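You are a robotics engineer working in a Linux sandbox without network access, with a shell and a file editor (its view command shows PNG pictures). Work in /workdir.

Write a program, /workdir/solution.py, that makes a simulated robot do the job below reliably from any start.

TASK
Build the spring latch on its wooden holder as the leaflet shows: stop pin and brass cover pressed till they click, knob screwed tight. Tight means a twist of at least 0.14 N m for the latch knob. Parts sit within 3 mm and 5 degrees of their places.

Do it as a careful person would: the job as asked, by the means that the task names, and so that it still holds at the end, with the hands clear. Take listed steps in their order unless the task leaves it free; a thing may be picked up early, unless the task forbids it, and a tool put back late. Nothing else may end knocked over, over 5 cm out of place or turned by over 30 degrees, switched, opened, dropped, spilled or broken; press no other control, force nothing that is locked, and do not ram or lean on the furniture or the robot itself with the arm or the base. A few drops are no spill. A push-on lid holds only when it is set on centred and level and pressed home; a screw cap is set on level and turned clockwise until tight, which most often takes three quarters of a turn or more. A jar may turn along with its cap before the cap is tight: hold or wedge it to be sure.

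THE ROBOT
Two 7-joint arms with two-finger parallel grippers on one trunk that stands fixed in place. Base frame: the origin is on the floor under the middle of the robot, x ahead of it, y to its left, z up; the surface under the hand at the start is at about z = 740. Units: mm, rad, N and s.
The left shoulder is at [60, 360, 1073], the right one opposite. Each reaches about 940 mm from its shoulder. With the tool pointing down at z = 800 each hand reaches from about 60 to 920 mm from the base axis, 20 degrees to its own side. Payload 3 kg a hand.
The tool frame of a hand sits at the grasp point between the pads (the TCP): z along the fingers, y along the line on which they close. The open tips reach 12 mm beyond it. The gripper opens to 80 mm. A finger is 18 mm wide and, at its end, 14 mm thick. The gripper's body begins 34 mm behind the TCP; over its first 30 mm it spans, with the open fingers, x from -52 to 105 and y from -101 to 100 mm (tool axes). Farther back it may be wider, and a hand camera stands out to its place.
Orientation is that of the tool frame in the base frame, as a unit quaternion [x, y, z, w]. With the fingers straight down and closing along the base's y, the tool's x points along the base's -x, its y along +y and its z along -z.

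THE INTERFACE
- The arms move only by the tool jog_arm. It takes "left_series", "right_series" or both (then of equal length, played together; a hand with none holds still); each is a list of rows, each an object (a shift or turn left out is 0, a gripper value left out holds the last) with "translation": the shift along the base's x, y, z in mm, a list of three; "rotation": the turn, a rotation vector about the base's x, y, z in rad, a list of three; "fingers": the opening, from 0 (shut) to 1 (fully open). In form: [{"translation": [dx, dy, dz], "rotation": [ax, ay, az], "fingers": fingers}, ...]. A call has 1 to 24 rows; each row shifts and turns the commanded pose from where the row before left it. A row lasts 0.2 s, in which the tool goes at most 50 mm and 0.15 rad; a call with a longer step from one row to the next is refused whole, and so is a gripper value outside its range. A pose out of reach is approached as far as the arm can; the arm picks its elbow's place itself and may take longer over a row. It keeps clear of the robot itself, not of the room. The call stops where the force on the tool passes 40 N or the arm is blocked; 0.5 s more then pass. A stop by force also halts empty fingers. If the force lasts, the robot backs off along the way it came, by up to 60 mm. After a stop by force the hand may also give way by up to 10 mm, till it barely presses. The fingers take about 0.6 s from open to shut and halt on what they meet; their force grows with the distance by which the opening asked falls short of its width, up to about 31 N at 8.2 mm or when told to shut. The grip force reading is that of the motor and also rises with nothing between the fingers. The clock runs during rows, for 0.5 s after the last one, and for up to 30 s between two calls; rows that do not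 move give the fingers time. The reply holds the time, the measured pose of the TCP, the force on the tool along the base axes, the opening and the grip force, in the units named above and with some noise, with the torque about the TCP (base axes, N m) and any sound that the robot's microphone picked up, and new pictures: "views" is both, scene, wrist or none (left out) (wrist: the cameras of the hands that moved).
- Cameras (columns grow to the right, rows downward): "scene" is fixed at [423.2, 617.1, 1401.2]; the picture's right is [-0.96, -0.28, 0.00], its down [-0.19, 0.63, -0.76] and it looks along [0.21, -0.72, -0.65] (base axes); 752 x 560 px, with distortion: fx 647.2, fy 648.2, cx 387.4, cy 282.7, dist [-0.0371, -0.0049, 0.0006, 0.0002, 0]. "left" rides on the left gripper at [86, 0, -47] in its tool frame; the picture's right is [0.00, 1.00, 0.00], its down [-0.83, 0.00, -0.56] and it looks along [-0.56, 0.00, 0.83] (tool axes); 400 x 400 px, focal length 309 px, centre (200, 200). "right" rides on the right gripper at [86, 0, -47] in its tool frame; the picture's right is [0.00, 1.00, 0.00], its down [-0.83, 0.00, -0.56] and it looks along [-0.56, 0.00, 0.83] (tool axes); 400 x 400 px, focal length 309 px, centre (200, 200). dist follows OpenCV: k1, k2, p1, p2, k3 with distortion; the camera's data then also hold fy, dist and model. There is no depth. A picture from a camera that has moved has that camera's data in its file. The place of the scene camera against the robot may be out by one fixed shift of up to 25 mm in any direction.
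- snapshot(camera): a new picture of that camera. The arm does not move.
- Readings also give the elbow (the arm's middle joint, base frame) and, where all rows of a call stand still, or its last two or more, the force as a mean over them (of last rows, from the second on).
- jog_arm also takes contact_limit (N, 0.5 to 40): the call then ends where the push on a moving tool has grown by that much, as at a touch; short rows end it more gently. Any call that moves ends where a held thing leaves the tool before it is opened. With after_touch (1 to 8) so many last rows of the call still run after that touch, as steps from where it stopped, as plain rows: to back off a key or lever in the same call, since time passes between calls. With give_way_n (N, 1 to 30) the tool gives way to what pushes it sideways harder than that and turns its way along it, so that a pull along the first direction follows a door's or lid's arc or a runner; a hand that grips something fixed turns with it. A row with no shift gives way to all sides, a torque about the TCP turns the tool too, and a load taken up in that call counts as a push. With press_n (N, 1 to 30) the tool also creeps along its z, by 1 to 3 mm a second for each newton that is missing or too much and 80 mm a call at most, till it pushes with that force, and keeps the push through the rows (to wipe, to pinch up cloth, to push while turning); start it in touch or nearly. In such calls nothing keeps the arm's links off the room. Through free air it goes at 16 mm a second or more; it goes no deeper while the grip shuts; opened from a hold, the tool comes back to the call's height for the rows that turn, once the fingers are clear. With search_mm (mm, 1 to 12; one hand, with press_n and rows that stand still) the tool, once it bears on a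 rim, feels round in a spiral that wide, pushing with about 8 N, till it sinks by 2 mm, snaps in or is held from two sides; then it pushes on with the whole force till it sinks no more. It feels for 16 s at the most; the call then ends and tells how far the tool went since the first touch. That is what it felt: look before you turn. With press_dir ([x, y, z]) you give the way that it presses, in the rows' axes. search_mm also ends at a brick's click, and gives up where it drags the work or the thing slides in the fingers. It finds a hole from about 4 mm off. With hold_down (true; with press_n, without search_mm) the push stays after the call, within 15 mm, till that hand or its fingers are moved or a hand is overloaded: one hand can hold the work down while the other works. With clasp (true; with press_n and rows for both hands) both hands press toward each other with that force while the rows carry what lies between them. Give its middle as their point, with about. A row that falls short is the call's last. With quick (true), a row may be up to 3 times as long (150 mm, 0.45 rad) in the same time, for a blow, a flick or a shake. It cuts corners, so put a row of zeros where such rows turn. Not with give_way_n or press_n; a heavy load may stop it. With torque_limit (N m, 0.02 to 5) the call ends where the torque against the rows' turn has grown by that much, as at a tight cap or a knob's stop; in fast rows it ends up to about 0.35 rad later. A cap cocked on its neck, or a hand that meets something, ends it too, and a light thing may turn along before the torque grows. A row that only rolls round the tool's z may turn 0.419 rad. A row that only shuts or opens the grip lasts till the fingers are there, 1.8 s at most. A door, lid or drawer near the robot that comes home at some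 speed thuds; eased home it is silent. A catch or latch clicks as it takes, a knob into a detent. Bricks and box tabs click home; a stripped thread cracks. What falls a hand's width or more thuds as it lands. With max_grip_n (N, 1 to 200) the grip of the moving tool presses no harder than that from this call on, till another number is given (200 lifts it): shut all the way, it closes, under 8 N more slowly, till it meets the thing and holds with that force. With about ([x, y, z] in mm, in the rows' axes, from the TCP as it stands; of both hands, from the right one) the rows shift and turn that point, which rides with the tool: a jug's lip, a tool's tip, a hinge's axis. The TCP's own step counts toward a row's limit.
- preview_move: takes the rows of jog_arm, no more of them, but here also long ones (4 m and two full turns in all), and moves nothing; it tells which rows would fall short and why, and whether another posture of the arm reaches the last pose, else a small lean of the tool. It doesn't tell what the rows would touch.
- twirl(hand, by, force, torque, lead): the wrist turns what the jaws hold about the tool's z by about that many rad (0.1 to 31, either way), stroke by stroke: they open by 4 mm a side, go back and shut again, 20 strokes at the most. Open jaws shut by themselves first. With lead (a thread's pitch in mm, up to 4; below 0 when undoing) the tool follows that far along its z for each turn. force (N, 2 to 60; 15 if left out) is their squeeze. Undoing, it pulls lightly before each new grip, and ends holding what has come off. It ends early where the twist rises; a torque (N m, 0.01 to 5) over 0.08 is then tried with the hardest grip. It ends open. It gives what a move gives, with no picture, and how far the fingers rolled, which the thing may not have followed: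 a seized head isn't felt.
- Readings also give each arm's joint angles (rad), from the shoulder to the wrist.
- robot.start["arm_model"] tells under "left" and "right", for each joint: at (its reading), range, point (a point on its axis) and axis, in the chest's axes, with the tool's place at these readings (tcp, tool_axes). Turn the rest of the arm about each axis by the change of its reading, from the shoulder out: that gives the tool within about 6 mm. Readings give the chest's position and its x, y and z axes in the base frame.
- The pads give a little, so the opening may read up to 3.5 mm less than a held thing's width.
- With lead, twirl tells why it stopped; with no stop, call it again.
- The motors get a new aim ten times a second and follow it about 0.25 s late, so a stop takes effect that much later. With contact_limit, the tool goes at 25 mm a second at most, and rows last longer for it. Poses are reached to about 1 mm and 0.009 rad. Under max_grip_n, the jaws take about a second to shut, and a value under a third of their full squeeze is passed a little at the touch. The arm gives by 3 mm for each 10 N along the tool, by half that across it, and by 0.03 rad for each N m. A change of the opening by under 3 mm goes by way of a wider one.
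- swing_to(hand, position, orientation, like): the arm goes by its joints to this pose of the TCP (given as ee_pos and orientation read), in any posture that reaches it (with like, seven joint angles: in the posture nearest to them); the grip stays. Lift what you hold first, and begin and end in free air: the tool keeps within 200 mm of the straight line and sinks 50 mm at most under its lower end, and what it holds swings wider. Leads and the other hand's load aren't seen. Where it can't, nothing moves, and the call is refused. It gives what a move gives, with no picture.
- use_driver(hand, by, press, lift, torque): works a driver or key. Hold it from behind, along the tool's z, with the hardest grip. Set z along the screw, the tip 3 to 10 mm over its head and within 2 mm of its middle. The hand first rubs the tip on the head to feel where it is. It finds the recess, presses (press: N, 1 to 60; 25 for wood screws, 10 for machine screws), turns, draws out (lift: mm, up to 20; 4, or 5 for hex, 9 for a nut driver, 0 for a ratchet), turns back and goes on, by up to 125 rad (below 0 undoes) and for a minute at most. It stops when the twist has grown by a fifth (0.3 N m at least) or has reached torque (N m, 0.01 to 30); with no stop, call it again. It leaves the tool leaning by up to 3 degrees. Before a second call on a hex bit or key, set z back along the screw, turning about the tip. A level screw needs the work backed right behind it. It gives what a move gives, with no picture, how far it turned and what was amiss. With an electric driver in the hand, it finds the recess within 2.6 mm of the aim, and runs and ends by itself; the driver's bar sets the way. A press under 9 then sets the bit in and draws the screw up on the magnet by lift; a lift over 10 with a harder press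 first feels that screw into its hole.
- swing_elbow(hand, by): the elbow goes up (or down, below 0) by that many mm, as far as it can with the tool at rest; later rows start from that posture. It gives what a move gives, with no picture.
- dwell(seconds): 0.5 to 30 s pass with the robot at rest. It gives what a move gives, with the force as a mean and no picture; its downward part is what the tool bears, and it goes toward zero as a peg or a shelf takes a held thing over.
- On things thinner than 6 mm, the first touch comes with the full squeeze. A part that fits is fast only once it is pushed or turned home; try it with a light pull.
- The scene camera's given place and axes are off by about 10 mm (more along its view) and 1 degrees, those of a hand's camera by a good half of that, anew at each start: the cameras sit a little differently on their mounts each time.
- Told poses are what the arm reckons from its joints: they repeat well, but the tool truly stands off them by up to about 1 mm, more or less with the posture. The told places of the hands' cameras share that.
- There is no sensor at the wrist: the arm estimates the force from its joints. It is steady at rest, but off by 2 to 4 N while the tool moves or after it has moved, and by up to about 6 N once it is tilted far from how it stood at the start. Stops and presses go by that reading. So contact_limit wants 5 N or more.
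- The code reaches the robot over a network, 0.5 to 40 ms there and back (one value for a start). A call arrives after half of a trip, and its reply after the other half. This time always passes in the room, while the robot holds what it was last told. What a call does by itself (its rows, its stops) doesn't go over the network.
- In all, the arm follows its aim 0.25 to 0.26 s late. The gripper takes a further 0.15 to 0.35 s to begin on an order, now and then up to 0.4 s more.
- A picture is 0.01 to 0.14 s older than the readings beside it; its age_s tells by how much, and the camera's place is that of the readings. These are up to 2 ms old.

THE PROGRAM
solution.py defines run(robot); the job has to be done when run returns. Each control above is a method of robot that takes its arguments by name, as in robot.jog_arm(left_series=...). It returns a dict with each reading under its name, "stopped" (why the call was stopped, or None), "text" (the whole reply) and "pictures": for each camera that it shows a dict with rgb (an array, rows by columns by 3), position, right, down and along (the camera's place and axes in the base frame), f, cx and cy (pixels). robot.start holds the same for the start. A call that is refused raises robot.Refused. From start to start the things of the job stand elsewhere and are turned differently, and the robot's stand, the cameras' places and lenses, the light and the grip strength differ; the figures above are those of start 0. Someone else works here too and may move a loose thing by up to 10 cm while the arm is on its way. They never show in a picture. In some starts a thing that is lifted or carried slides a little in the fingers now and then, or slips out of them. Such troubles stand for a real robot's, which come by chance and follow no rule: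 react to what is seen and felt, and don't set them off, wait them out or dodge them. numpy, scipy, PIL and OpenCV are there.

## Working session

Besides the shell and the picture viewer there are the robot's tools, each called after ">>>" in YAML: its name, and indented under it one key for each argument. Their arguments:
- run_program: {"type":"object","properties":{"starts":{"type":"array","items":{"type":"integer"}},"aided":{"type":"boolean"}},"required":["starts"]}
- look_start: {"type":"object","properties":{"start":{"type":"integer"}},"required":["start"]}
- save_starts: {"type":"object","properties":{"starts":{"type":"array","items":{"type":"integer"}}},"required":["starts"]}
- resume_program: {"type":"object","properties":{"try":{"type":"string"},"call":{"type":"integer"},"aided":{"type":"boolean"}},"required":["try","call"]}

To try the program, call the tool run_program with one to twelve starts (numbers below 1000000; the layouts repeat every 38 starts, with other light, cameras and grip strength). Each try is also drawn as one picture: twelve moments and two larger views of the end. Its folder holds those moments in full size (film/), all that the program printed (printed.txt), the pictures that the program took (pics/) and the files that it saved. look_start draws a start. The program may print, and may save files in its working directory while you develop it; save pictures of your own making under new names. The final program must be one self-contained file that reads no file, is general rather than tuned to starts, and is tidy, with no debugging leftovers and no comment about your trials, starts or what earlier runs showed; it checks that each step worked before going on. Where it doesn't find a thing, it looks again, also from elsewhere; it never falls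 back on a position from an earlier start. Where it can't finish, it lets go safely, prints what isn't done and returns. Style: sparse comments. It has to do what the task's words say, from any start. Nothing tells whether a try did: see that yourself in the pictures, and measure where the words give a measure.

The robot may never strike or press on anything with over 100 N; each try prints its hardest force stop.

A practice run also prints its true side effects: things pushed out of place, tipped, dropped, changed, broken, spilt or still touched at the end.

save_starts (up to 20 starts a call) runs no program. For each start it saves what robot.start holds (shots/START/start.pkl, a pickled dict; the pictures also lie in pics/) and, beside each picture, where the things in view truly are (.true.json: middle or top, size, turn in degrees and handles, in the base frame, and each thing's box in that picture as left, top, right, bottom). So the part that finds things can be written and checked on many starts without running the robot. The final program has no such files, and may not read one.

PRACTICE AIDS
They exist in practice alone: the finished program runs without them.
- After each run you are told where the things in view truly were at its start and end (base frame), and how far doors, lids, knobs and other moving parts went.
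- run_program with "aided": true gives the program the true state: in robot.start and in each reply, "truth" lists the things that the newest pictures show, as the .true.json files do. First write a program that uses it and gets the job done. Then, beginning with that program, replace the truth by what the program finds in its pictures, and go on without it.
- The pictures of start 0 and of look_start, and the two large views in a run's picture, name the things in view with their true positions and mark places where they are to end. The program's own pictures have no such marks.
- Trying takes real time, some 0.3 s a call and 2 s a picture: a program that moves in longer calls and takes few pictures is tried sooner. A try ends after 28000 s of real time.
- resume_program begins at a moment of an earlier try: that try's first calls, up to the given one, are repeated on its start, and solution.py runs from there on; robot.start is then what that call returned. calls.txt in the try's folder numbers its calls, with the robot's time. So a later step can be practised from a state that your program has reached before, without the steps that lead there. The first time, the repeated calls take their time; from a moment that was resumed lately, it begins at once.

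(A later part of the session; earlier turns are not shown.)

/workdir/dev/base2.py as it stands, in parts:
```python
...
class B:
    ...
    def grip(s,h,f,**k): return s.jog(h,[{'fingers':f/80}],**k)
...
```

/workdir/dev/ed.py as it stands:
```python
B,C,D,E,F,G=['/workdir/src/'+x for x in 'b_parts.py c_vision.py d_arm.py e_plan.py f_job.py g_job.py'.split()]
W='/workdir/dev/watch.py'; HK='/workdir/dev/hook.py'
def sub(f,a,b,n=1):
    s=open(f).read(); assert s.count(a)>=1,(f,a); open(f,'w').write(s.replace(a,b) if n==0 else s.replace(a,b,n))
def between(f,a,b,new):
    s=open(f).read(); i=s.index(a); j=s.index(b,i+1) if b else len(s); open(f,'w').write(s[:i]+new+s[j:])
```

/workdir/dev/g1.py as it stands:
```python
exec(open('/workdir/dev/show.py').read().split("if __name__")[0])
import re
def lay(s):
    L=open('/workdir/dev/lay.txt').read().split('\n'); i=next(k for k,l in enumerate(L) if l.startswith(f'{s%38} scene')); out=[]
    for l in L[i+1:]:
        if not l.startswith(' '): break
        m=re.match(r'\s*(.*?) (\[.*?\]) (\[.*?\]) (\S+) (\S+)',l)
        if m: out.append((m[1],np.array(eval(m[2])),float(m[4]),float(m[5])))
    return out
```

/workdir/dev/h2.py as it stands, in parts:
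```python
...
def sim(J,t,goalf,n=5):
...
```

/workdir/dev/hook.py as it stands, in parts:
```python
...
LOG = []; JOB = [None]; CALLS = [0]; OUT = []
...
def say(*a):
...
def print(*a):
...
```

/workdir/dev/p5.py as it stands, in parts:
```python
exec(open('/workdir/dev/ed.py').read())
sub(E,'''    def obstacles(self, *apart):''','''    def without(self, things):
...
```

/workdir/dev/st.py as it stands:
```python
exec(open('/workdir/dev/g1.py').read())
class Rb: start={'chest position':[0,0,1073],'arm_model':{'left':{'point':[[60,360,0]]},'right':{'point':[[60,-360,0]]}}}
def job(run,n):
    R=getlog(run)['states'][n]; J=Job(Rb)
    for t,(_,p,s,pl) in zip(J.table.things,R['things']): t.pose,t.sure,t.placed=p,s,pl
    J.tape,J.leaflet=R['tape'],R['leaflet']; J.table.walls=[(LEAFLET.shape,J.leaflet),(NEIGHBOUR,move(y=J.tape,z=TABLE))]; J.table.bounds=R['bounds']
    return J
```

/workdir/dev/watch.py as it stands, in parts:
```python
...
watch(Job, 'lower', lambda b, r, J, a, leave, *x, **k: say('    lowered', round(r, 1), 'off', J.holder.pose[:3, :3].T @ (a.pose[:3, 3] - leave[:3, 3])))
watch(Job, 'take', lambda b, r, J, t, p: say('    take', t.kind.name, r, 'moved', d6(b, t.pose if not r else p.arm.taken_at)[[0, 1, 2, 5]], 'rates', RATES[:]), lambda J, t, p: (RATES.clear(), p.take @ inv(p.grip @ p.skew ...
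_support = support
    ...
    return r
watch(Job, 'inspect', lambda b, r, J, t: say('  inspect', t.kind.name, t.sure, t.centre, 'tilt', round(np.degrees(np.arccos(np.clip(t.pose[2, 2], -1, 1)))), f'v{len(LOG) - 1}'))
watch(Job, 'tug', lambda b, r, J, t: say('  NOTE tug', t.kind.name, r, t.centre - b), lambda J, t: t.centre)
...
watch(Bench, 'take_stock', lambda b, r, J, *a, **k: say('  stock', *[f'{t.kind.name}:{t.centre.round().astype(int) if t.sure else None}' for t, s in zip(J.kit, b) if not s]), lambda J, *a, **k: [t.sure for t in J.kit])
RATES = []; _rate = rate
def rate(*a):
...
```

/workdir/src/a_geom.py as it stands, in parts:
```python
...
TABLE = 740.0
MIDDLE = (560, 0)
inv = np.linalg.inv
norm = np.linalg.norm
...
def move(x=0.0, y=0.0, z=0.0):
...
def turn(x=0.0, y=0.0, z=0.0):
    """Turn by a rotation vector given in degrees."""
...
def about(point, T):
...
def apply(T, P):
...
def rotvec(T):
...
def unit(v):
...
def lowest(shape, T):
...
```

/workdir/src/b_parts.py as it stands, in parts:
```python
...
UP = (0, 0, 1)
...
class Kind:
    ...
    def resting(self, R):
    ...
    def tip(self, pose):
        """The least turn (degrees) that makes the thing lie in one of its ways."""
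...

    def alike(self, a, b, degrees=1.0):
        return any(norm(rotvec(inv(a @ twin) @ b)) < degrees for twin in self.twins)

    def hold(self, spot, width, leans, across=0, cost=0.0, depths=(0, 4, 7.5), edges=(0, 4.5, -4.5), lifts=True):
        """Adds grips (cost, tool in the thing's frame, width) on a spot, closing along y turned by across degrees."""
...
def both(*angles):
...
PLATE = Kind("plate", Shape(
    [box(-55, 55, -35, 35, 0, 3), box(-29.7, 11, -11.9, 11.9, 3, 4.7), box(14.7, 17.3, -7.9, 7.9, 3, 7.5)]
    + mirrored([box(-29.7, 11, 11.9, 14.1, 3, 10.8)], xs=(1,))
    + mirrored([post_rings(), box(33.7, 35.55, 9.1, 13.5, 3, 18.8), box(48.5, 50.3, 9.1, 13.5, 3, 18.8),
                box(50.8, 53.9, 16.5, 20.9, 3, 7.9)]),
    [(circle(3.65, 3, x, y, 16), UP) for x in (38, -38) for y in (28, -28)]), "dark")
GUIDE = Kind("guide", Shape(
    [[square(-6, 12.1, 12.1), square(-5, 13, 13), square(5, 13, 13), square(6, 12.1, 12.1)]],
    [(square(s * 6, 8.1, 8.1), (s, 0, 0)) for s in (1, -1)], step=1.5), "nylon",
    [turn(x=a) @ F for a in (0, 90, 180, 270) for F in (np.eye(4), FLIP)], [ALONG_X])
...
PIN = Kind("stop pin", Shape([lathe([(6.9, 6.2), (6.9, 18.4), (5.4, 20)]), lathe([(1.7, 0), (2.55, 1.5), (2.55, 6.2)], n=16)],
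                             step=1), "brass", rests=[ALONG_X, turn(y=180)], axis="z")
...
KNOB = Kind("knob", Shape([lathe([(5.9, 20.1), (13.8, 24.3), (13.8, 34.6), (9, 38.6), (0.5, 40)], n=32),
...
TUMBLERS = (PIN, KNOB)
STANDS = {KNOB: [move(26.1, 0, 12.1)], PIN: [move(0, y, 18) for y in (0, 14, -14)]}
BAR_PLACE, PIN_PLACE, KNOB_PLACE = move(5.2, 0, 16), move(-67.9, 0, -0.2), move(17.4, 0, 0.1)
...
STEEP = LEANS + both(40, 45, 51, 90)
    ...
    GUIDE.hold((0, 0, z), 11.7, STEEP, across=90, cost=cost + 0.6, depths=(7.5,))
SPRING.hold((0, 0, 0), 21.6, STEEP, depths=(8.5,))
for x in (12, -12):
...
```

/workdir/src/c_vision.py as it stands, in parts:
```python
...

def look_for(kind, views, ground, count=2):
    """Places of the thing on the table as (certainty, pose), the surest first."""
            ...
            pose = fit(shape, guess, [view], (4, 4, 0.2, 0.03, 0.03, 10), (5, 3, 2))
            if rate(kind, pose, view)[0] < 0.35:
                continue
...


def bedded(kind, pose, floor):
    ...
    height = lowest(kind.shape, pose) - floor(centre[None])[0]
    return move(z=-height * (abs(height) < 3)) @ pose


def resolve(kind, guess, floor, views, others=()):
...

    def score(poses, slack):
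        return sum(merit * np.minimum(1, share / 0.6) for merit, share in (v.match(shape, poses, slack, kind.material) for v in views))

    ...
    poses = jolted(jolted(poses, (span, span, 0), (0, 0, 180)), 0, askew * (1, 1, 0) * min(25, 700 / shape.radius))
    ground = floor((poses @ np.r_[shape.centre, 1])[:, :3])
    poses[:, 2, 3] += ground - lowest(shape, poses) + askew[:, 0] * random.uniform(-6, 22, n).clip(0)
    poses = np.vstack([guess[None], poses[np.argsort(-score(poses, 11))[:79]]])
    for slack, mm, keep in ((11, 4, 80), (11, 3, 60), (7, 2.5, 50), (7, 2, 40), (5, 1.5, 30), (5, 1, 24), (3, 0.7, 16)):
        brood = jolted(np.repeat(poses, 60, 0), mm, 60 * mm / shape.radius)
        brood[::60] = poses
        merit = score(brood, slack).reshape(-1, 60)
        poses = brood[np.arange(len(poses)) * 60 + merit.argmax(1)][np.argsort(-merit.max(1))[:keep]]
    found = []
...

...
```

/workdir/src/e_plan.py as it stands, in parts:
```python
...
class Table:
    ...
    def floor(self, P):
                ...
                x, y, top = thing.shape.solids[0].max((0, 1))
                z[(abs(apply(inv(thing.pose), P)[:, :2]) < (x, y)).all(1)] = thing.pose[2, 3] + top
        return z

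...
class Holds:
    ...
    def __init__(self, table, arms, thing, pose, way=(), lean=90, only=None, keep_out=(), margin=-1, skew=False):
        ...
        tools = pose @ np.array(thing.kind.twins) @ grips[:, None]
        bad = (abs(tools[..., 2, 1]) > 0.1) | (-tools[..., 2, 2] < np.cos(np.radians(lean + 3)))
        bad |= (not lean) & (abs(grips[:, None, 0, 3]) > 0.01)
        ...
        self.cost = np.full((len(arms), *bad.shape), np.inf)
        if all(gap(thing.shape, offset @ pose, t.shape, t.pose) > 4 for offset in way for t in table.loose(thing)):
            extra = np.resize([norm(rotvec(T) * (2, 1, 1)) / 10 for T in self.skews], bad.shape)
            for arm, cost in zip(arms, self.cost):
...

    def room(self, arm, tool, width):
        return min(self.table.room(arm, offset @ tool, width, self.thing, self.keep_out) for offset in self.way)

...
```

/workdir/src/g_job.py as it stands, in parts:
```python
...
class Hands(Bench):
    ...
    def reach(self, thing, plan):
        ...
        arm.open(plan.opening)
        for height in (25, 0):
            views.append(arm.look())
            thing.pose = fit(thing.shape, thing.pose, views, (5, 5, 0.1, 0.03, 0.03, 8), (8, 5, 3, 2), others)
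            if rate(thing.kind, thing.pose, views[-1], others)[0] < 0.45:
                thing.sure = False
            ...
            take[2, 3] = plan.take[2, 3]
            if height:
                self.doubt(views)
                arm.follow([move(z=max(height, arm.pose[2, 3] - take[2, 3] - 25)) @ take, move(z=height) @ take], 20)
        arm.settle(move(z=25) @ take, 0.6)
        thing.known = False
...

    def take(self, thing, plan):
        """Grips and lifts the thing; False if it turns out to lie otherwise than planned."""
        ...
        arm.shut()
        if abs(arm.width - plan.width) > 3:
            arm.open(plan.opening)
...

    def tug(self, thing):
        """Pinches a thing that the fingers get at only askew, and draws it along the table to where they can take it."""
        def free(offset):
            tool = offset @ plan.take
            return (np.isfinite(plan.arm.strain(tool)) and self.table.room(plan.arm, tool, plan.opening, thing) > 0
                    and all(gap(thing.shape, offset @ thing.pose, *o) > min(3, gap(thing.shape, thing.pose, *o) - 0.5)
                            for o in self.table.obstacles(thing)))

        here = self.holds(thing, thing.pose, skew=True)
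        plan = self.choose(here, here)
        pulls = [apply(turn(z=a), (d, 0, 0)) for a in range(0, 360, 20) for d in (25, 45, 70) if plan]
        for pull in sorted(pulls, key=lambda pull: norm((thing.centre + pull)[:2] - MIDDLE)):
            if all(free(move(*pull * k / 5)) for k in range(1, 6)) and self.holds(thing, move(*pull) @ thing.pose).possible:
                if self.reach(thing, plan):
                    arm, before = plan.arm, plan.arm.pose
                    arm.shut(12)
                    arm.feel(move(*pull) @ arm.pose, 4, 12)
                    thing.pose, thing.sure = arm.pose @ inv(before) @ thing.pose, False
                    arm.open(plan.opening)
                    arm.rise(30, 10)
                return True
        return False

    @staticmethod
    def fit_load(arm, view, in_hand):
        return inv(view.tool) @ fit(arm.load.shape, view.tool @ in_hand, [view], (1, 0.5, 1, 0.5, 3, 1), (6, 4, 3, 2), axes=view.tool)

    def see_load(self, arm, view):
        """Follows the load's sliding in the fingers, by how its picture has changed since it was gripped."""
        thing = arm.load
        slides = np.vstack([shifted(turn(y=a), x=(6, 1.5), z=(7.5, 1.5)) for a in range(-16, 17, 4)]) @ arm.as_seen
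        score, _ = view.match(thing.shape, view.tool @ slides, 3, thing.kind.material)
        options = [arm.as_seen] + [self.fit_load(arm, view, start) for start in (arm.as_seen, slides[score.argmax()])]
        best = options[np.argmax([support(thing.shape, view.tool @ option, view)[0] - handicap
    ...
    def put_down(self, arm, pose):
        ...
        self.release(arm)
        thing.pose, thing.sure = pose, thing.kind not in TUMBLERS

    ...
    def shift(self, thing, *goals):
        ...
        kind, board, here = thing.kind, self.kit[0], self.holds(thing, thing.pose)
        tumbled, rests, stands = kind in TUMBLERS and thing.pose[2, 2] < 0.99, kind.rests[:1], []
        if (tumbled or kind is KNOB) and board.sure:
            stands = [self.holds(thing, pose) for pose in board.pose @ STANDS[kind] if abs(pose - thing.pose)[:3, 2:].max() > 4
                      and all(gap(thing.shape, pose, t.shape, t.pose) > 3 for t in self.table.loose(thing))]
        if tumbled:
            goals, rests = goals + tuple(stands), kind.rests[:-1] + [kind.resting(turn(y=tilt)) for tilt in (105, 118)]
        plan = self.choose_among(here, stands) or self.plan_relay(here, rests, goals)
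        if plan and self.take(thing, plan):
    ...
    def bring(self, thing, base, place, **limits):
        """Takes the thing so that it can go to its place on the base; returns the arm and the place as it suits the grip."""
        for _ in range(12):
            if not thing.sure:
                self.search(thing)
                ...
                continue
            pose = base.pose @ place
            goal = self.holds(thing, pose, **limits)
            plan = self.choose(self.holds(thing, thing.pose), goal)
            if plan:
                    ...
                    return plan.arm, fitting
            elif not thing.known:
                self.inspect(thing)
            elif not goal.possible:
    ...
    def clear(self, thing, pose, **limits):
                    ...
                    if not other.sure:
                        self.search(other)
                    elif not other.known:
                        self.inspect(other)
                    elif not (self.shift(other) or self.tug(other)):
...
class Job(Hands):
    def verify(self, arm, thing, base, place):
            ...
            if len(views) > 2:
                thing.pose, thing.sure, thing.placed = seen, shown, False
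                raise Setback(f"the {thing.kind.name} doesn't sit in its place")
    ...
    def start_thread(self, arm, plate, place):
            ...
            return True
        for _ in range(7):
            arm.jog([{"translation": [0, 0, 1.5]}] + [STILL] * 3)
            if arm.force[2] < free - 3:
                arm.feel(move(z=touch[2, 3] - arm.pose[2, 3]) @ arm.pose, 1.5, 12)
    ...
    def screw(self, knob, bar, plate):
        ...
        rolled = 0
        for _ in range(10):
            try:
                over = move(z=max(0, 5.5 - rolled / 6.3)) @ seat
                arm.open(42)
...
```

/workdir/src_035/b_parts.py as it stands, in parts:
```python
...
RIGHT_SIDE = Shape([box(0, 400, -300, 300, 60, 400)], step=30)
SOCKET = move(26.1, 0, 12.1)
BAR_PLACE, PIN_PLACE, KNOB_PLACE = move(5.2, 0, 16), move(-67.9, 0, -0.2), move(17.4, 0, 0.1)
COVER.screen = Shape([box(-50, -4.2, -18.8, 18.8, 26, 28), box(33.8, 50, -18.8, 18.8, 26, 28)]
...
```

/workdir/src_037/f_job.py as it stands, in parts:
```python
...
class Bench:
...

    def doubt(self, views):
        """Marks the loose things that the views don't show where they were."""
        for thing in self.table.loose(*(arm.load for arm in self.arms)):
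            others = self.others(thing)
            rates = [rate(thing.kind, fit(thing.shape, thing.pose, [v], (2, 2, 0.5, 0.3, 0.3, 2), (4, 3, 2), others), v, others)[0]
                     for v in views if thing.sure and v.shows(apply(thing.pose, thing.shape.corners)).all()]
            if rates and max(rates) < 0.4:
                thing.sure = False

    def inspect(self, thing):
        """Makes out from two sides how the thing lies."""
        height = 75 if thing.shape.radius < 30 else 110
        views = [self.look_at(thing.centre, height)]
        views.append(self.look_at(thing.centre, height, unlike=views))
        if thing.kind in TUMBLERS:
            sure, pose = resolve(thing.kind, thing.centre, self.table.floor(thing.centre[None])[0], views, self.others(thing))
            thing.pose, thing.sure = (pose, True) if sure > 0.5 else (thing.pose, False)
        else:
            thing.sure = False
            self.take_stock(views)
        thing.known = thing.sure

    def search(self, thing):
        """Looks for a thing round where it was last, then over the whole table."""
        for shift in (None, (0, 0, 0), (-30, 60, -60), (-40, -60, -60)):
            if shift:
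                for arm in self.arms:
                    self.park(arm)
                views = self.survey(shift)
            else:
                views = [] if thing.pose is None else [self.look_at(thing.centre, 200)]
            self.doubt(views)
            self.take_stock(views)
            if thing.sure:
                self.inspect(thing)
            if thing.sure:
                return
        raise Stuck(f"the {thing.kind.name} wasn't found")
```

```bash
cd /workdir && grep -E "knob|pin" dev/lay.txt | grep -v board | awk '{print $1,$2,$5,$10}' | sort | uniq -c; python - <<'E'
exec(open('dev/ed.py').read())
sub(C,"return move(z=-height * (abs(height) < 3)) @ pose","return move(z=-height * (height < 3)) @ pose")
sub(C,'''    def score(poses, slack):''','''    def height(poses):
        return lowest(shape, poses) - floor((poses @ np.r_[shape.centre, 1])[:, :3])

    def score(poses, slack):''')
sub(C,'''    ground = floor((poses @ np.r_[shape.centre, 1])[:, :3])
    poses[:, 2, 3] += ground - lowest(shape, poses) + askew[:, 0] * random.uniform(-6, 22, n).clip(0)
''','''    poses[:, 2, 3] += askew[:, 0] * random.uniform(-22, 22, n) - height(poses)
    poses[:, 2, 3] += np.maximum(TABLE - lowest(shape, poses), 0)
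''')
sub(C,'''        brood[::60] = poses
''','''        brood[::60] = poses
        brood[:, 2, 3] += np.maximum(TABLE - lowest(shape, brood), 0)
''')
sub(C,'''    def height(poses):
        return lowest(shape, poses) - floor((poses @ np.r_[shape.centre, 1])[:, :3])

''','')
sub(C,"- height(poses)","+ floor((poses @ np.r_[shape.centre, 1])[:, :3]) - lowest(shape, poses)")
sub(C,'''    return move(z=-height * (height < 3)) @ pose''','''    sunk = TABLE - lowest(kind.shape, pose)
    return move(z=-height if abs(height) < 3 else sunk * (sunk > -3)) @ pose''')
sub(C,"def look_for(kind, views, ground, count=2):","def look_for(kind, views, ground, count=2, least=0.35):")
sub(C,"if rate(kind, pose, view)[0] < 0.35:","if rate(kind, pose, view)[0] < least:")

sub(E,'''                z[(abs(apply(inv(thing.pose), P)[:, :2]) < (x, y)).all(1)] = thing.pose[2, 3] + top
''','''                local = apply(inv(thing.pose), P)[:, :2]
                z[(abs(local) < (x, y)).all(1)] = thing.pose[2, 3] + top
                if thing.kind is BOARD:
                    z[norm(local - SOCKET[:2, 3], axis=1) < 3] = thing.pose[2, 3] + SOCKET[2, 3]
''')
sub(B,"STANDS = {KNOB: [move(26.1, 0, 12.1)],","SOCKET = move(26.1, 0, 12.1)\nSTANDS = {KNOB: [SOCKET],")
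sub(E,"bad = (abs(tools[..., 2, 1]) > 0.1) |","bad = (abs(tools[..., 2, 1]) > (0.5 if thing.kind.askew(pose) else 0.1)) |")
sub(B,'''    def alike(self''','''    def askew(self, pose):
        return self.axis != "z" and norm(self.tip(pose)) > 2

    def alike(self''')

between(F,"    def doubt(",None,'''    def doubt(self, views):
        """Marks the loose things that the views don't show where they were."""
        for thing in self.table.loose(*(arm.load for arm in self.arms)):
            others = self.others(thing)
            rates = [certainty(thing.kind, fit(thing.shape, thing.pose, [v], (2, 2, 0.5, 0.3, 0.3, 2), (4, 3, 2), others), [v], others)
                     for v in views if thing.sure and v.shows(apply(thing.pose, thing.shape.corners)).all()]
            if rates and max(rates) < 0.36:
                thing.sure = False

    def inspect(self, thing, guess):
        """Makes out from two or three sides how the thing lies near the guess."""
        views, others, thing.sure, thing.known = [], self.others(thing), False, False
        solid = [(t.shape, t.pose) for t in self.table.things if t is not thing and t.sure and t.kind is not BOARD]
        for count in (2, 3):
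            while len(views) < count:
                views.append(self.look_at(apply(guess, thing.shape.centre), 75 if thing.shape.radius < 30 else 110, unlike=views))
            for sure, pose in resolve(thing.kind, guess, self.table.floor, views, others):
                apart = min(gap(thing.shape, pose, *other) for other in solid)
                height = lowest(thing.shape, pose) - self.table.floor(apply(pose, [thing.shape.centre]))[0]
                if apart > -3 and min(apart, height) < 3:
                    break
            else:
                return
            if sure < 0.42:
                return
            if sure > (0.7 if count == 2 else 0.55) and (count == 3 or apart > 5):
                thing.pose, thing.sure, thing.known = pose, True, True
                return
            guess = pose

    def search(self, thing):
        """Looks for a thing round where it was last, then over the whole table; tells whether it is found."""
        kind, tried = thing.kind, []
        for shift in (None, None, (0, 0, 0), (-30, 60, -60), (-40, -60, -60)):
            last = [] if thing.pose is None else [thing.pose]
            if shift:
                for arm in self.arms:
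                    self.park(arm)
                views = self.survey(shift)
            else:
                views = [self.look_at(thing.centre, 200, unlike=views if tried else ()) for _ in last]
            self.doubt(views)
            self.take_stock(views)
            leads = [thing.pose] if thing.sure else [pose for _, pose in look_for(kind, views, self.ground, 4, 0.2)]
            alike = [t for t in self.kit if t is not thing and t.sure and t.kind.material == kind.material and t.kind is not PLATE]
            for lead in [pose for pose in leads if all(gap(kind.shape, pose, t.shape, t.pose) > -2 for t in alike)][:2] + last:
                centre = apply(lead, kind.shape.centre)
                if thing.sure or all(norm(centre - spot) > 15 for spot in tried):
                    tried.append(centre)
                    with suppress(Setback):
                        self.inspect(thing, lead)
                    if thing.sure:
                        return True
        thing.pose = None
        return False
''')
sub(G,'''            if rate(thing.kind, thing.pose, views[-1], others)[0] < 0.45:''','''            if certainty(thing.kind, thing.pose, views[-1:], others) < 0.36:''')
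E
sed -n '/def reach/,/def take/p' src/g_job.py | head -5
```

```text
      1 latch knob 751.0] 66
     37 latch knob 760.0] 0
      2 stop pin 747.0] 90
     35 stop pin 750.0] 0
      1 stop pin 750.0] 26
    def reach(self, thing, plan):
        """Brings the open fingers round the thing; False if it turns out to lie otherwise than planned."""
        arm, views, others = plan.arm, [], self.others(thing)
        thing.pose = planned = plan.take @ inv(plan.grip @ plan.skew)
        self.go(arm, self.table.raised(move(z=65) @ plan.take))
```

```bash
cd /workdir && python - <<'E'
exec(open('dev/ed.py').read())
sub(F,"        thing.pose = None\n        return False","        return False")
sub(E,"        if all(gap(thing.shape, offset @ pose, t.shape, t.pose) > 4 for offset in way for t in table.loose(thing)):\n","        if self.open_way(skew):\n")
sub(E,'''    def room(self, arm, tool, width):
        return min(''','''    def open_way(self, skew):
        """Whether nothing is in the way of the thing itself."""
        thing, pose = self.thing, self.pose
        if pose is not thing.pose:
            return all(gap(thing.shape, offset @ pose, t.shape, t.pose) > 3 for offset in self.way for t in self.table.loose(thing))
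        return skew or thing.placed or all(gap(thing.shape, move(z=z) @ pose, *other) > -2.5
                                           for z in (12, 20, 28) for other in self.table.obstacles(thing))

    def room(self, arm, tool, width):
        return min(''')
sub(G,'''        thing.pose = planned = plan.take @ inv(plan.grip @ plan.skew)
''','''        thing.pose = planned = plan.take @ inv(plan.grip @ plan.skew)
        over = move(*25 * unit(UP - plan.take[:3, 1] * plan.take[2, 1]))
''')
sub(G,"self.go(arm, self.table.raised(move(z=65) @ plan.take))","self.go(arm, self.table.raised(move(z=40) @ over @ plan.take))")
sub(G,"for height in (25, 0):","for far in (True, False):")
sub(G,'''            if height:
                self.doubt(views)
                arm.follow([move(z=max(height, arm.pose[2, 3] - take[2, 3] - 25)) @ take, move(z=height) @ take], 20)
        arm.settle(move(z=25) @ take, 0.6)''','''            if far:
                self.doubt(views)
                arm.follow([move(z=max(0, arm.pose[2, 3] - take[2, 3] - 50)) @ over @ take, over @ take], 20)
        arm.settle(over @ take, 0.6)''')
sub(G,'''    def take(self, thing, plan):''','''    def take(self, thing, plan, slack=3):''')
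sub(G,"if abs(arm.width - plan.width) > 3:","if abs(arm.width - plan.width) > slack or arm.width < 4:")
between(G,"    def tug(","    @staticmethod\n    def fit_load",'''    def tug(self, thing):
        """Pinches a thing that the fingers get at only askew, and draws or lifts it to where they can take it."""
        def free(offset):
            tool = offset @ plan.take
            return (np.isfinite(plan.arm.strain(tool)) and self.table.room(plan.arm, tool, plan.opening, thing) > 0
                    and all(gap(thing.shape, offset @ thing.pose, *o) > min(3, gap(thing.shape, thing.pose, *o) - 0.5)
                            for o in self.table.obstacles(thing)))

        here = self.holds(thing, thing.pose, skew=True)
        plan = self.choose(here, here)
        if not plan:
            return False
        arm, on_table = plan.arm, lowest(thing.shape, thing.pose) < TABLE + 2
        pulls = [apply(turn(z=a), (d, 0, 0)) for a in range(0, 360, 20) for d in (25, 45, 70) if on_table]
        for pull in sorted(pulls, key=lambda pull: norm((thing.centre + pull)[:2] - MIDDLE)):
            if all(free(move(*pull * k / 5)) for k in range(1, 6)) and self.holds(thing, move(*pull) @ thing.pose).possible:
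                if self.reach(thing, plan):
                    before = arm.pose
                    arm.shut(12)
                    arm.feel(move(*pull) @ arm.pose, 4, 12)
                    thing.pose, thing.sure = arm.pose @ inv(before) @ thing.pose, False
                    arm.open(plan.opening)
                    arm.rise(30, 10)
                return True
        for pose in self.table.spots(thing, [thing.kind.resting(thing.pose)], [(WORK_ROOM, self.holder.pose)]):
            if here.open_way(False) and free(pose @ inv(thing.pose)):
                if self.take(thing, plan, slack=40):
                    self.put_down(arm, pose)
                    thing.sure = False
                return True
        return False

''')
sub(G,"tumbled, rests, stands = kind in TUMBLERS and thing.pose[2, 2] < 0.99, kind.rests[:1], []","tumbled, stands = kind in TUMBLERS and thing.pose[2, 2] < 0.99, []\n        rests = kind.rests[:1] if kind in TUMBLERS else kind.rests")
sub(G,'''abs(pose - thing.pose)[:3, 2:].max() > 4
                      and all(gap(thing.shape, pose, t.shape, t.pose) > 3 for t in self.table.loose(thing))]''','''abs(pose - thing.pose)[:3, 2:].max() > 4]''')
sub(G,"thing.pose, thing.sure = pose, thing.kind not in TUMBLERS","thing.pose, thing.sure = pose, thing.kind not in TUMBLERS and not thing.kind.askew(arm.taken_at)")
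between(G,"        for _ in range(12):\n            if not thing.sure:","            pose = base.pose @ place\n",'''        sought = [thing]
        for _ in range(12):
            if not thing.sure and not self.search(thing):
                raise Stuck(f"the {thing.kind.name} wasn't found")
            for other in self.table.loose(*sought):
                if not other.sure and not self.search(other):
                    sought.append(other)
            if not thing.sure:
                continue
            if thing.kind in TUMBLERS and thing.pose[2, 2] < 0.99 and not thing.known:
                self.inspect(thing, thing.pose)
                continue
''')
sub(G,"plan = self.choose(self.holds(thing, thing.pose), goal)","plan = not thing.kind.askew(thing.pose) and self.choose(self.holds(thing, thing.pose), goal)")
sub(G,'''            elif not thing.known:
                self.inspect(thing)''','''            elif not thing.known:
                self.inspect(thing, thing.pose)''')
sub(G,'''                        self.search(other)
                    elif not other.known:
                        self.inspect(other)''','''                        other.pose = other.pose if self.search(other) else None
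                    elif not other.known:
                        self.inspect(other, other.pose)''')
sub(G,"thing.pose, thing.sure, thing.placed = seen, shown, False","thing.pose, thing.sure, thing.placed = seen, False, False")
sub(G,"for _ in range(7):\n            try:\n                return step()","for _ in range(10):\n            try:\n                return step()")
sub(W,"lambda b, r, J, t: say('  inspect', t.kind.name, t.sure, t.centre, 'tilt', round(np.degrees(np.arccos(np.clip(t.pose[2, 2], -1, 1)))), f'v{len(LOG) - 1}'))","lambda b, r, J, t, g: say('  inspect', t.kind.name, t.sure, t.centre if t.sure else apply(g, t.shape.centre), 'tilt', t.sure and round(np.degrees(np.arccos(np.clip(t.pose[2, 2], -1, 1)))), f'v{len(LOG) - 1}', 'tip', t.sure and round(norm(t.kind.tip(t.pose))), 'res', RES[:]), lambda *a: RES.clear())\nRES = []; _resolve = resolve\ndef resolve(kind, *a):\n    r = _resolve(kind, *a); RES.append((round(r[0][0], 2), *apply(r[0][1], kind.shape.centre).round().astype(int).tolist())); return r")
sub(W,"lambda J, t, p: (RATES.clear()","lambda J, t, p, **k: (RATES.clear()")
sub(W,"lambda b, r, J, t, p: say('    take'","lambda b, r, J, t, p, **k: say('    take'")
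between(W,"RATES = []",None,'''RATES = []; _cert = certainty
def certainty(*a):
    r = _cert(*a)
    if sys._getframe(1).f_code.co_name == 'reach': RATES.append(round(r, 2))
    return r
''')
E
cat dev/h2.py; grep -n "resting" src/*.py | head
```

```text
exec(open('/workdir/dev/st.py').read())
def sim(J,t,goalf,n=5):
    for i in range(n):
        t0=time.time(); goal=goalf(); here=J.holds(t,t.pose); P=here.plans(goal)
        if P: print('   direct',P[0].arm.side,round(P[0].cost,1),lean_of(P[0].leave).round()); return
        J.last=None
        ok=J.shift(t,goal)
        print('   shift',ok,J.last and (J.last.arm.side,round(J.last.cost,1),norm(lean_of(J.last.take)).round(),norm(lean_of(J.last.leave)).round(),J.last.opening),t.centre.round(),round(np.degrees(np.arccos(t.pose[2,2]))),round(time.time()-t0,1))
        if not ok: return
        if 100<np.degrees(np.arccos(t.pose[2,2]))<120: t.pose=move(*t.centre[:2],740)@turn(z=np.degrees(np.arctan2(t.pose[1,2],t.pose[0,2])))@t.kind.resting(ALONG_X)
Job.choose=lambda J,here,goal:next(iter(here.plans(goal)),None)
def tk(J,t,p): J.last=p; t.pose=p.leave@inv(p.grip); return False
Job.take=tk
for run in sys.argv[1].split(','):
    J=job(run,6); _,plate,cover,bar,knob,_,_,pin,_=J.kit; H=J.holder.pose; c=pin.centre; p0=pin.pose
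    for tilt,yaw in ((90,200),(180,0)):
        pin.pose=move(*c[:2],740)@turn(z=yaw)@PIN.resting(turn(y=tilt)); print(run,'pin',c.round(),tilt,yaw)
        sim(J,pin,lambda:J.holds(pin,bar.pose@PIN_PLACE,only=J.arms[0],keep_out=[(RIGHT_SIDE,H)],margin=1.2,lean=33))
    pin.pose=bar.pose@PIN_PLACE; pin.placed=True; cover.pose=plate.pose@move(z=3); cover.placed=True; c=knob.centre
    way=[about((bar.pose@KNOB_PLACE)[:3,3],turn(z=-a)) for a in range(30,151,30)]
    for tilt,yaw in ((0,0),):
        knob.pose=move(*c[:2],740)@turn(z=yaw)@KNOB.resting(turn(y=tilt)); print(run,'knob',c.round(),tilt,yaw)
        sim(J,knob,lambda:J.holds(knob,bar.pose@KNOB_PLACE,way=way,lean=0))
src/b_parts.py:17:        self.rests, self.grips, self.pinches = [self.resting(R) for R in (np.eye(4), *rests)], [], []
src/b_parts.py:20:    def resting(self, R):
src/g_job.py:95:        for pose in self.table.spots(thing, [thing.kind.resting(thing.pose)], [(WORK_ROOM, self.holder.pose)]):
src/g_job.py:192:            goals, rests = goals + tuple(stands), kind.rests[:-1] + [kind.resting(turn(y=tilt)) for tilt in (105, 118)]
```

```bash
cd /workdir && cat > dev/h3.py <<'E'
exec(open('/workdir/dev/h2.py').read().split("for run in")[0])
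for run in sys.argv[1].split(','):
    J=job(run,2); _,plate,cover,bar,knob,g1,g2,pin,spring=J.kit; H=J.holder.pose
    for t,pl in ((g1,move(-42,0,16)),(spring,move(-9.5,0,15.7))):
      c=t.centre; p0=t.pose
      for yaw in (0,40):
        t.pose=move(*c[:2],740)@turn(z=yaw)@t.kind.rests[1]; print(run,t.kind.name,c.round(),yaw)
        sim(J,t,lambda:J.holds(t,plate.pose@pl))
      t.pose=p0
E
python dev/h3.py 037_start5,037_start9 2>&1 | cut -c1-150; cat > /tmp/p.py <<'E'
exec(open('/workdir/dev/st.py').read())
J=job('037_start5',26); pin=J.kit[7]; t0=time.time()
h=J.holds(pin,pin.pose,skew=True); P=h.plans(h); print(time.time()-t0,[(round(p.cost,1),p.arm.side,rotvec(p.skew).round(),lean_of(p.take).round(),p.opening) for p in P[:3]])
E
python /tmp/p.py
```

```text
037_start5 guide [420.  22. 753.] 0
   shift True ('left', np.float64(1.9), np.float64(0.0), np.float64(0.0), 37.5) [547.  48. 746.] 90 0.5
   shift True ('left', np.float64(2.1), np.float64(0.0), np.float64(0.0), 37.5) [617.  48. 746.] 90 0.5
   shift True ('left', np.float64(2.0), np.float64(0.0), np.float64(0.0), 37.5) [467.   8. 746.] 90 0.5
   shift True ('left', np.float64(1.9), np.float64(0.0), np.float64(0.0), 37.5) [547.  48. 746.] 90 0.5
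   shift True ('left', np.float64(2.1), np.float64(0.0), np.float64(0.0), 37.5) [617.  48. 746.] 90 0.5
037_start5 guide [420.  22. 753.] 40
   shift True ('left', np.float64(1.8), np.float64(0.0), np.float64(0.0), 37.5) [547.  48. 746.] 90 0.5
   shift True ('left', np.float64(2.1), np.float64(0.0), np.float64(0.0), 37.5) [617.  48. 746.] 90 0.5
   shift True ('left', np.float64(2.0), np.float64(0.0), np.float64(0.0), 37.5) [467.   8. 746.] 90 0.5
   shift True ('left', np.float64(1.9), np.float64(0.0), np.float64(0.0), 37.5) [547.  48. 746.] 90 0.5
   shift True ('left', np.float64(2.1), np.float64(0.0), np.float64(0.0), 37.5) [617.  48. 746.] 90 0.5
037_start5 spring [453.  78. 751.] 0
   direct right 9.7 [-51.  -0.  -0.]
037_start5 spring [453.  78. 751.] 40
   direct right 9.8 [-51.  -0.  -0.]
037_start9 guide [572.  40. 753.] 0
   shift True ('left', np.float64(2.1), np.float64(0.0), np.float64(0.0), 37.5) [632.  66. 746.] 90 0.5
   shift True ('left', np.float64(2.3), np.float64(0.0), np.float64(0.0), 37.5) [762.  86. 746.] 90 0.4
   shift True ('left', np.float64(2.3), np.float64(0.0), np.float64(0.0), 37.5) [632.  66. 746.] 90 0.4
   shift True ('left', np.float64(2.3), np.float64(0.0), np.float64(0.0), 37.5) [762.  86. 746.] 90 0.5
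   shift True ('left', np.float64(2.3), np.float64(0.0), np.float64(0.0), 37.5) [632.  66. 746.] 90 0.4
037_start9 guide [572.  40. 753.] 40
   shift True ('left', np.float64(2.0), np.float64(0.0), np.float64(0.0), 37.5) [632.  66. 746.] 90 0.5
   shift True ('left', np.float64(2.3), np.float64(0.0), np.float64(0.0), 37.5) [762.  86. 746.] 90 0.4
   shift True ('left', np.float64(2.3), np.float64(0.0), np.float64(0.0), 37.5) [632.  66. 746.] 90 0.5
   shift True ('left', np.float64(2.3), np.float64(0.0), np.float64(0.0), 37.5) [762.  86. 746.] 90 0.5
   shift True ('left', np.float64(2.3), np.float64(0.0), np.float64(0.0), 37.5) [632.  66. 746.] 90 0.4
037_start9 spring [692. -39. 751.] 0
   direct left 13.1 [-51.  -0.  -0.]
037_start9 spring [692. -39. 751.] 40
   direct left 11.5 [-51.  -0.  -0.]
1.4457576274871826 [(np.float64(12.1), 'right', array([ 0.,  0., 50.]), array([0., 0., 0.]), np.float64(31.5)), (np.float64(12.4), 'right', array([ 0.,  0., 50.]), array([0., 0., 0.]), np.float64(31.5)), (np.float64(12.9), 'right', array([ 0.,  0., 50.]), array([0., 0., 0.]), np.float64(31.5))]
```

```bash
cd /workdir && python - <<'E'
exec(open('dev/ed.py').read())
sub(B,"SPRING.hold((0, 0, 0), 21.6, STEEP","GUIDE.hold((0, 0, 0), 25.5, both(12, 22, 32, 40, 45), cost=4, depths=(10.5, 13.5), edges=(0, 3, -3))\nSPRING.hold((0, 0, 0), 21.6, STEEP")
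sub(B,"SOCKET = move","TOPPLING = {GUIDE: (14,), PIN: (105, 118), KNOB: (105, 118)}\nSOCKET = move")
between(G,"        tumbled, stands = kind","        if (tumbled or",'''        tumbled, stands = kind in TUMBLERS and thing.pose[2, 2] < 0.99, []
        rests = kind.rests[:1] + [kind.resting(turn(y=tilt)) for tilt in TOPPLING.get(kind, ())] + kind.rests[1:]
''')
between(G,"        if tumbled:\n","        plan = self.choose_among(here, stands)",'''        if kind in TUMBLERS:
            goals, rests = (goals + tuple(stands), rests[:1] + rests[3:-1] + rests[1:3]) if tumbled else (goals, rests[:1])
''')
E
sed -n '/def shift/,/return bool/p' src/g_job.py; python - <<'E'
s=open('/workdir/dev/h2.py').read()
s=s.replace("        if 100<np","        if t.kind is GUIDE and t.kind.askew(t.pose): t.pose=about(t.centre,turn(*t.kind.tip(t.pose)))@t.pose; t.pose=move(z=740-lowest(t.shape,t.pose))@t.pose; print('      grip',J.last.grip[:3,3])\n        elif 100<np")
open('/workdir/dev/h2.py','w').write(s)
E
python dev/h3.py 037_start5,037_start9 2>&1 | cut -c1-150 | sed 's/np.float64//g'
```

```text
    def shift(self, thing, *goals):
        """Moves the thing to be out of the way or to be gripped anew. A leaning hand can stand it up on the board only."""
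        kind, board, here = thing.kind, self.kit[0], self.holds(thing, thing.pose)
        tumbled, stands = kind in TUMBLERS and thing.pose[2, 2] < 0.99, []
        rests = kind.rests[:1] + [kind.resting(turn(y=tilt)) for tilt in TOPPLING.get(kind, ())] + kind.rests[1:]
        if (tumbled or kind is KNOB) and board.sure:
            stands = [self.holds(thing, pose) for pose in board.pose @ STANDS[kind] if abs(pose - thing.pose)[:3, 2:].max() > 4]
        if kind in TUMBLERS:
            goals, rests = (goals + tuple(stands), rests[:1] + rests[3:-1] + rests[1:3]) if tumbled else (goals, rests[:1])
        plan = self.choose_among(here, stands) or self.plan_relay(here, rests, goals)
        if plan and self.take(thing, plan):
            arm, pose = plan.arm, plan.leave @ inv(plan.grip)
            if kind is KNOB and lowest(thing.shape, pose) > TABLE + 5:
                place = inv(board.pose) @ pose
                if self.lower(arm, self.hover(arm, board, place, (30, 10)), 3) > 3:
                    raise Setback("the knob didn't go into its board")
                self.release(arm)
                thing.pose, thing.known = board.pose @ place, True
            else:
                self.put_down(arm, pose)
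        return bool(plan)
037_start5 guide [420.  22. 753.] 0
   shift True ('left', (12.6), (50.0), (26.0), 37.5) [547.  48. 754.] 14 0.4
      grip [-10.98   0.     8.41]
   direct left 2.9 [ 0. -0.  0.]
037_start5 guide [420.  22. 753.] 40
   shift True ('left', (13.1), (50.0), (26.0), 37.5) [547.  48. 754.] 14 0.4
      grip [-10.98   0.     8.41]
   direct left 2.9 [ 0. -0.  0.]
037_start5 spring [453.  78. 751.] 0
   direct right 9.7 [-51.  -0.  -0.]
037_start5 spring [453.  78. 751.] 40
   direct right 9.8 [-51.  -0.  -0.]
037_start9 guide [572.  40. 753.] 0
   shift True ('left', (11.9), (45.0), (31.0), 37.5) [632.  66. 754.] 14 0.3
      grip [-9.55  0.    9.55]
   direct right 3.1 [0. 0. 0.]
037_start9 guide [572.  40. 753.] 40
   shift True ('left', (11.8), (45.0), (31.0), 37.5) [632.  66. 754.] 14 0.3
      grip [-9.55  0.    9.55]
   direct right 3.1 [0. 0. 0.]
037_start9 spring [692. -39. 751.] 0
   direct left 13.1 [-51.  -0.  -0.]
037_start9 spring [692. -39. 751.] 40
   direct left 11.5 [-51.  -0.  -0.]
```

```bash
cd /workdir && python - <<'E'
exec(open('dev/ed.py').read())
sub(B,"TOPPLING = {GUIDE: (14,), PIN: (105, 118), KNOB: (105, 118)}\n","PUT_TILTS = {GUIDE: (0, 14, 90), PIN: (0, 90, 105, 118), KNOB: (0, 66, 90, 105, 118)}\n")
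between(G,"        rests = kind.rests[:1] + [kind","        if (tumbled or","        rests = [kind.resting(turn(y=tilt)) for tilt in PUT_TILTS.get(kind, ())] or kind.rests\n")
between(G,"        if kind in TUMBLERS:\n            goals, rests","        if plan and self.take(thing, plan):\n            arm, pose",'''        plan = self.choose_among(here, stands) or self.plan_relay(here, rests, (*goals, *stands) if tumbled else goals)
''')
sub(G,"thing.kind not in TUMBLERS and not thing.kind.askew(arm.taken_at)","thing.kind not in TUMBLERS and not any(map(thing.kind.askew, (pose, arm.taken_at)))")
E
python dev/h2.py 037_start9 2>&1 | cut -c1-150 | sed 's/np.float64//g'
python dev/build.py
```

```text
037_start9 pin [ 844. -199.  750.] 90 200
   shift True ('right', (4.5), (0.0), (0.0), 25.5) [622. -14. 747.] 90 0.3
   shift True ('right', (10.3), (50.0), (40.0), 25.5) [ 620. -314.  768.] 0 0.1
   direct left 9.7 [-31.  -9.  -0.]
037_start9 pin [ 844. -199.  750.] 180 0
   shift True ('right', (10.0), (46.0), (16.0), 19.5) [622. -14. 750.] 118 1.5
   shift True ('right', (2.3), (0.0), (0.0), 25.5) [622. -14. 747.] 90 0.3
   shift True ('right', (10.3), (50.0), (40.0), 25.5) [ 620. -314.  768.] 0 0.1
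   direct left 9.7 [-31.  -9.  -0.]
037_start9 knob [705.  27. 760.] 0 0
   direct right 2.0 [0. 0. 0.]
```

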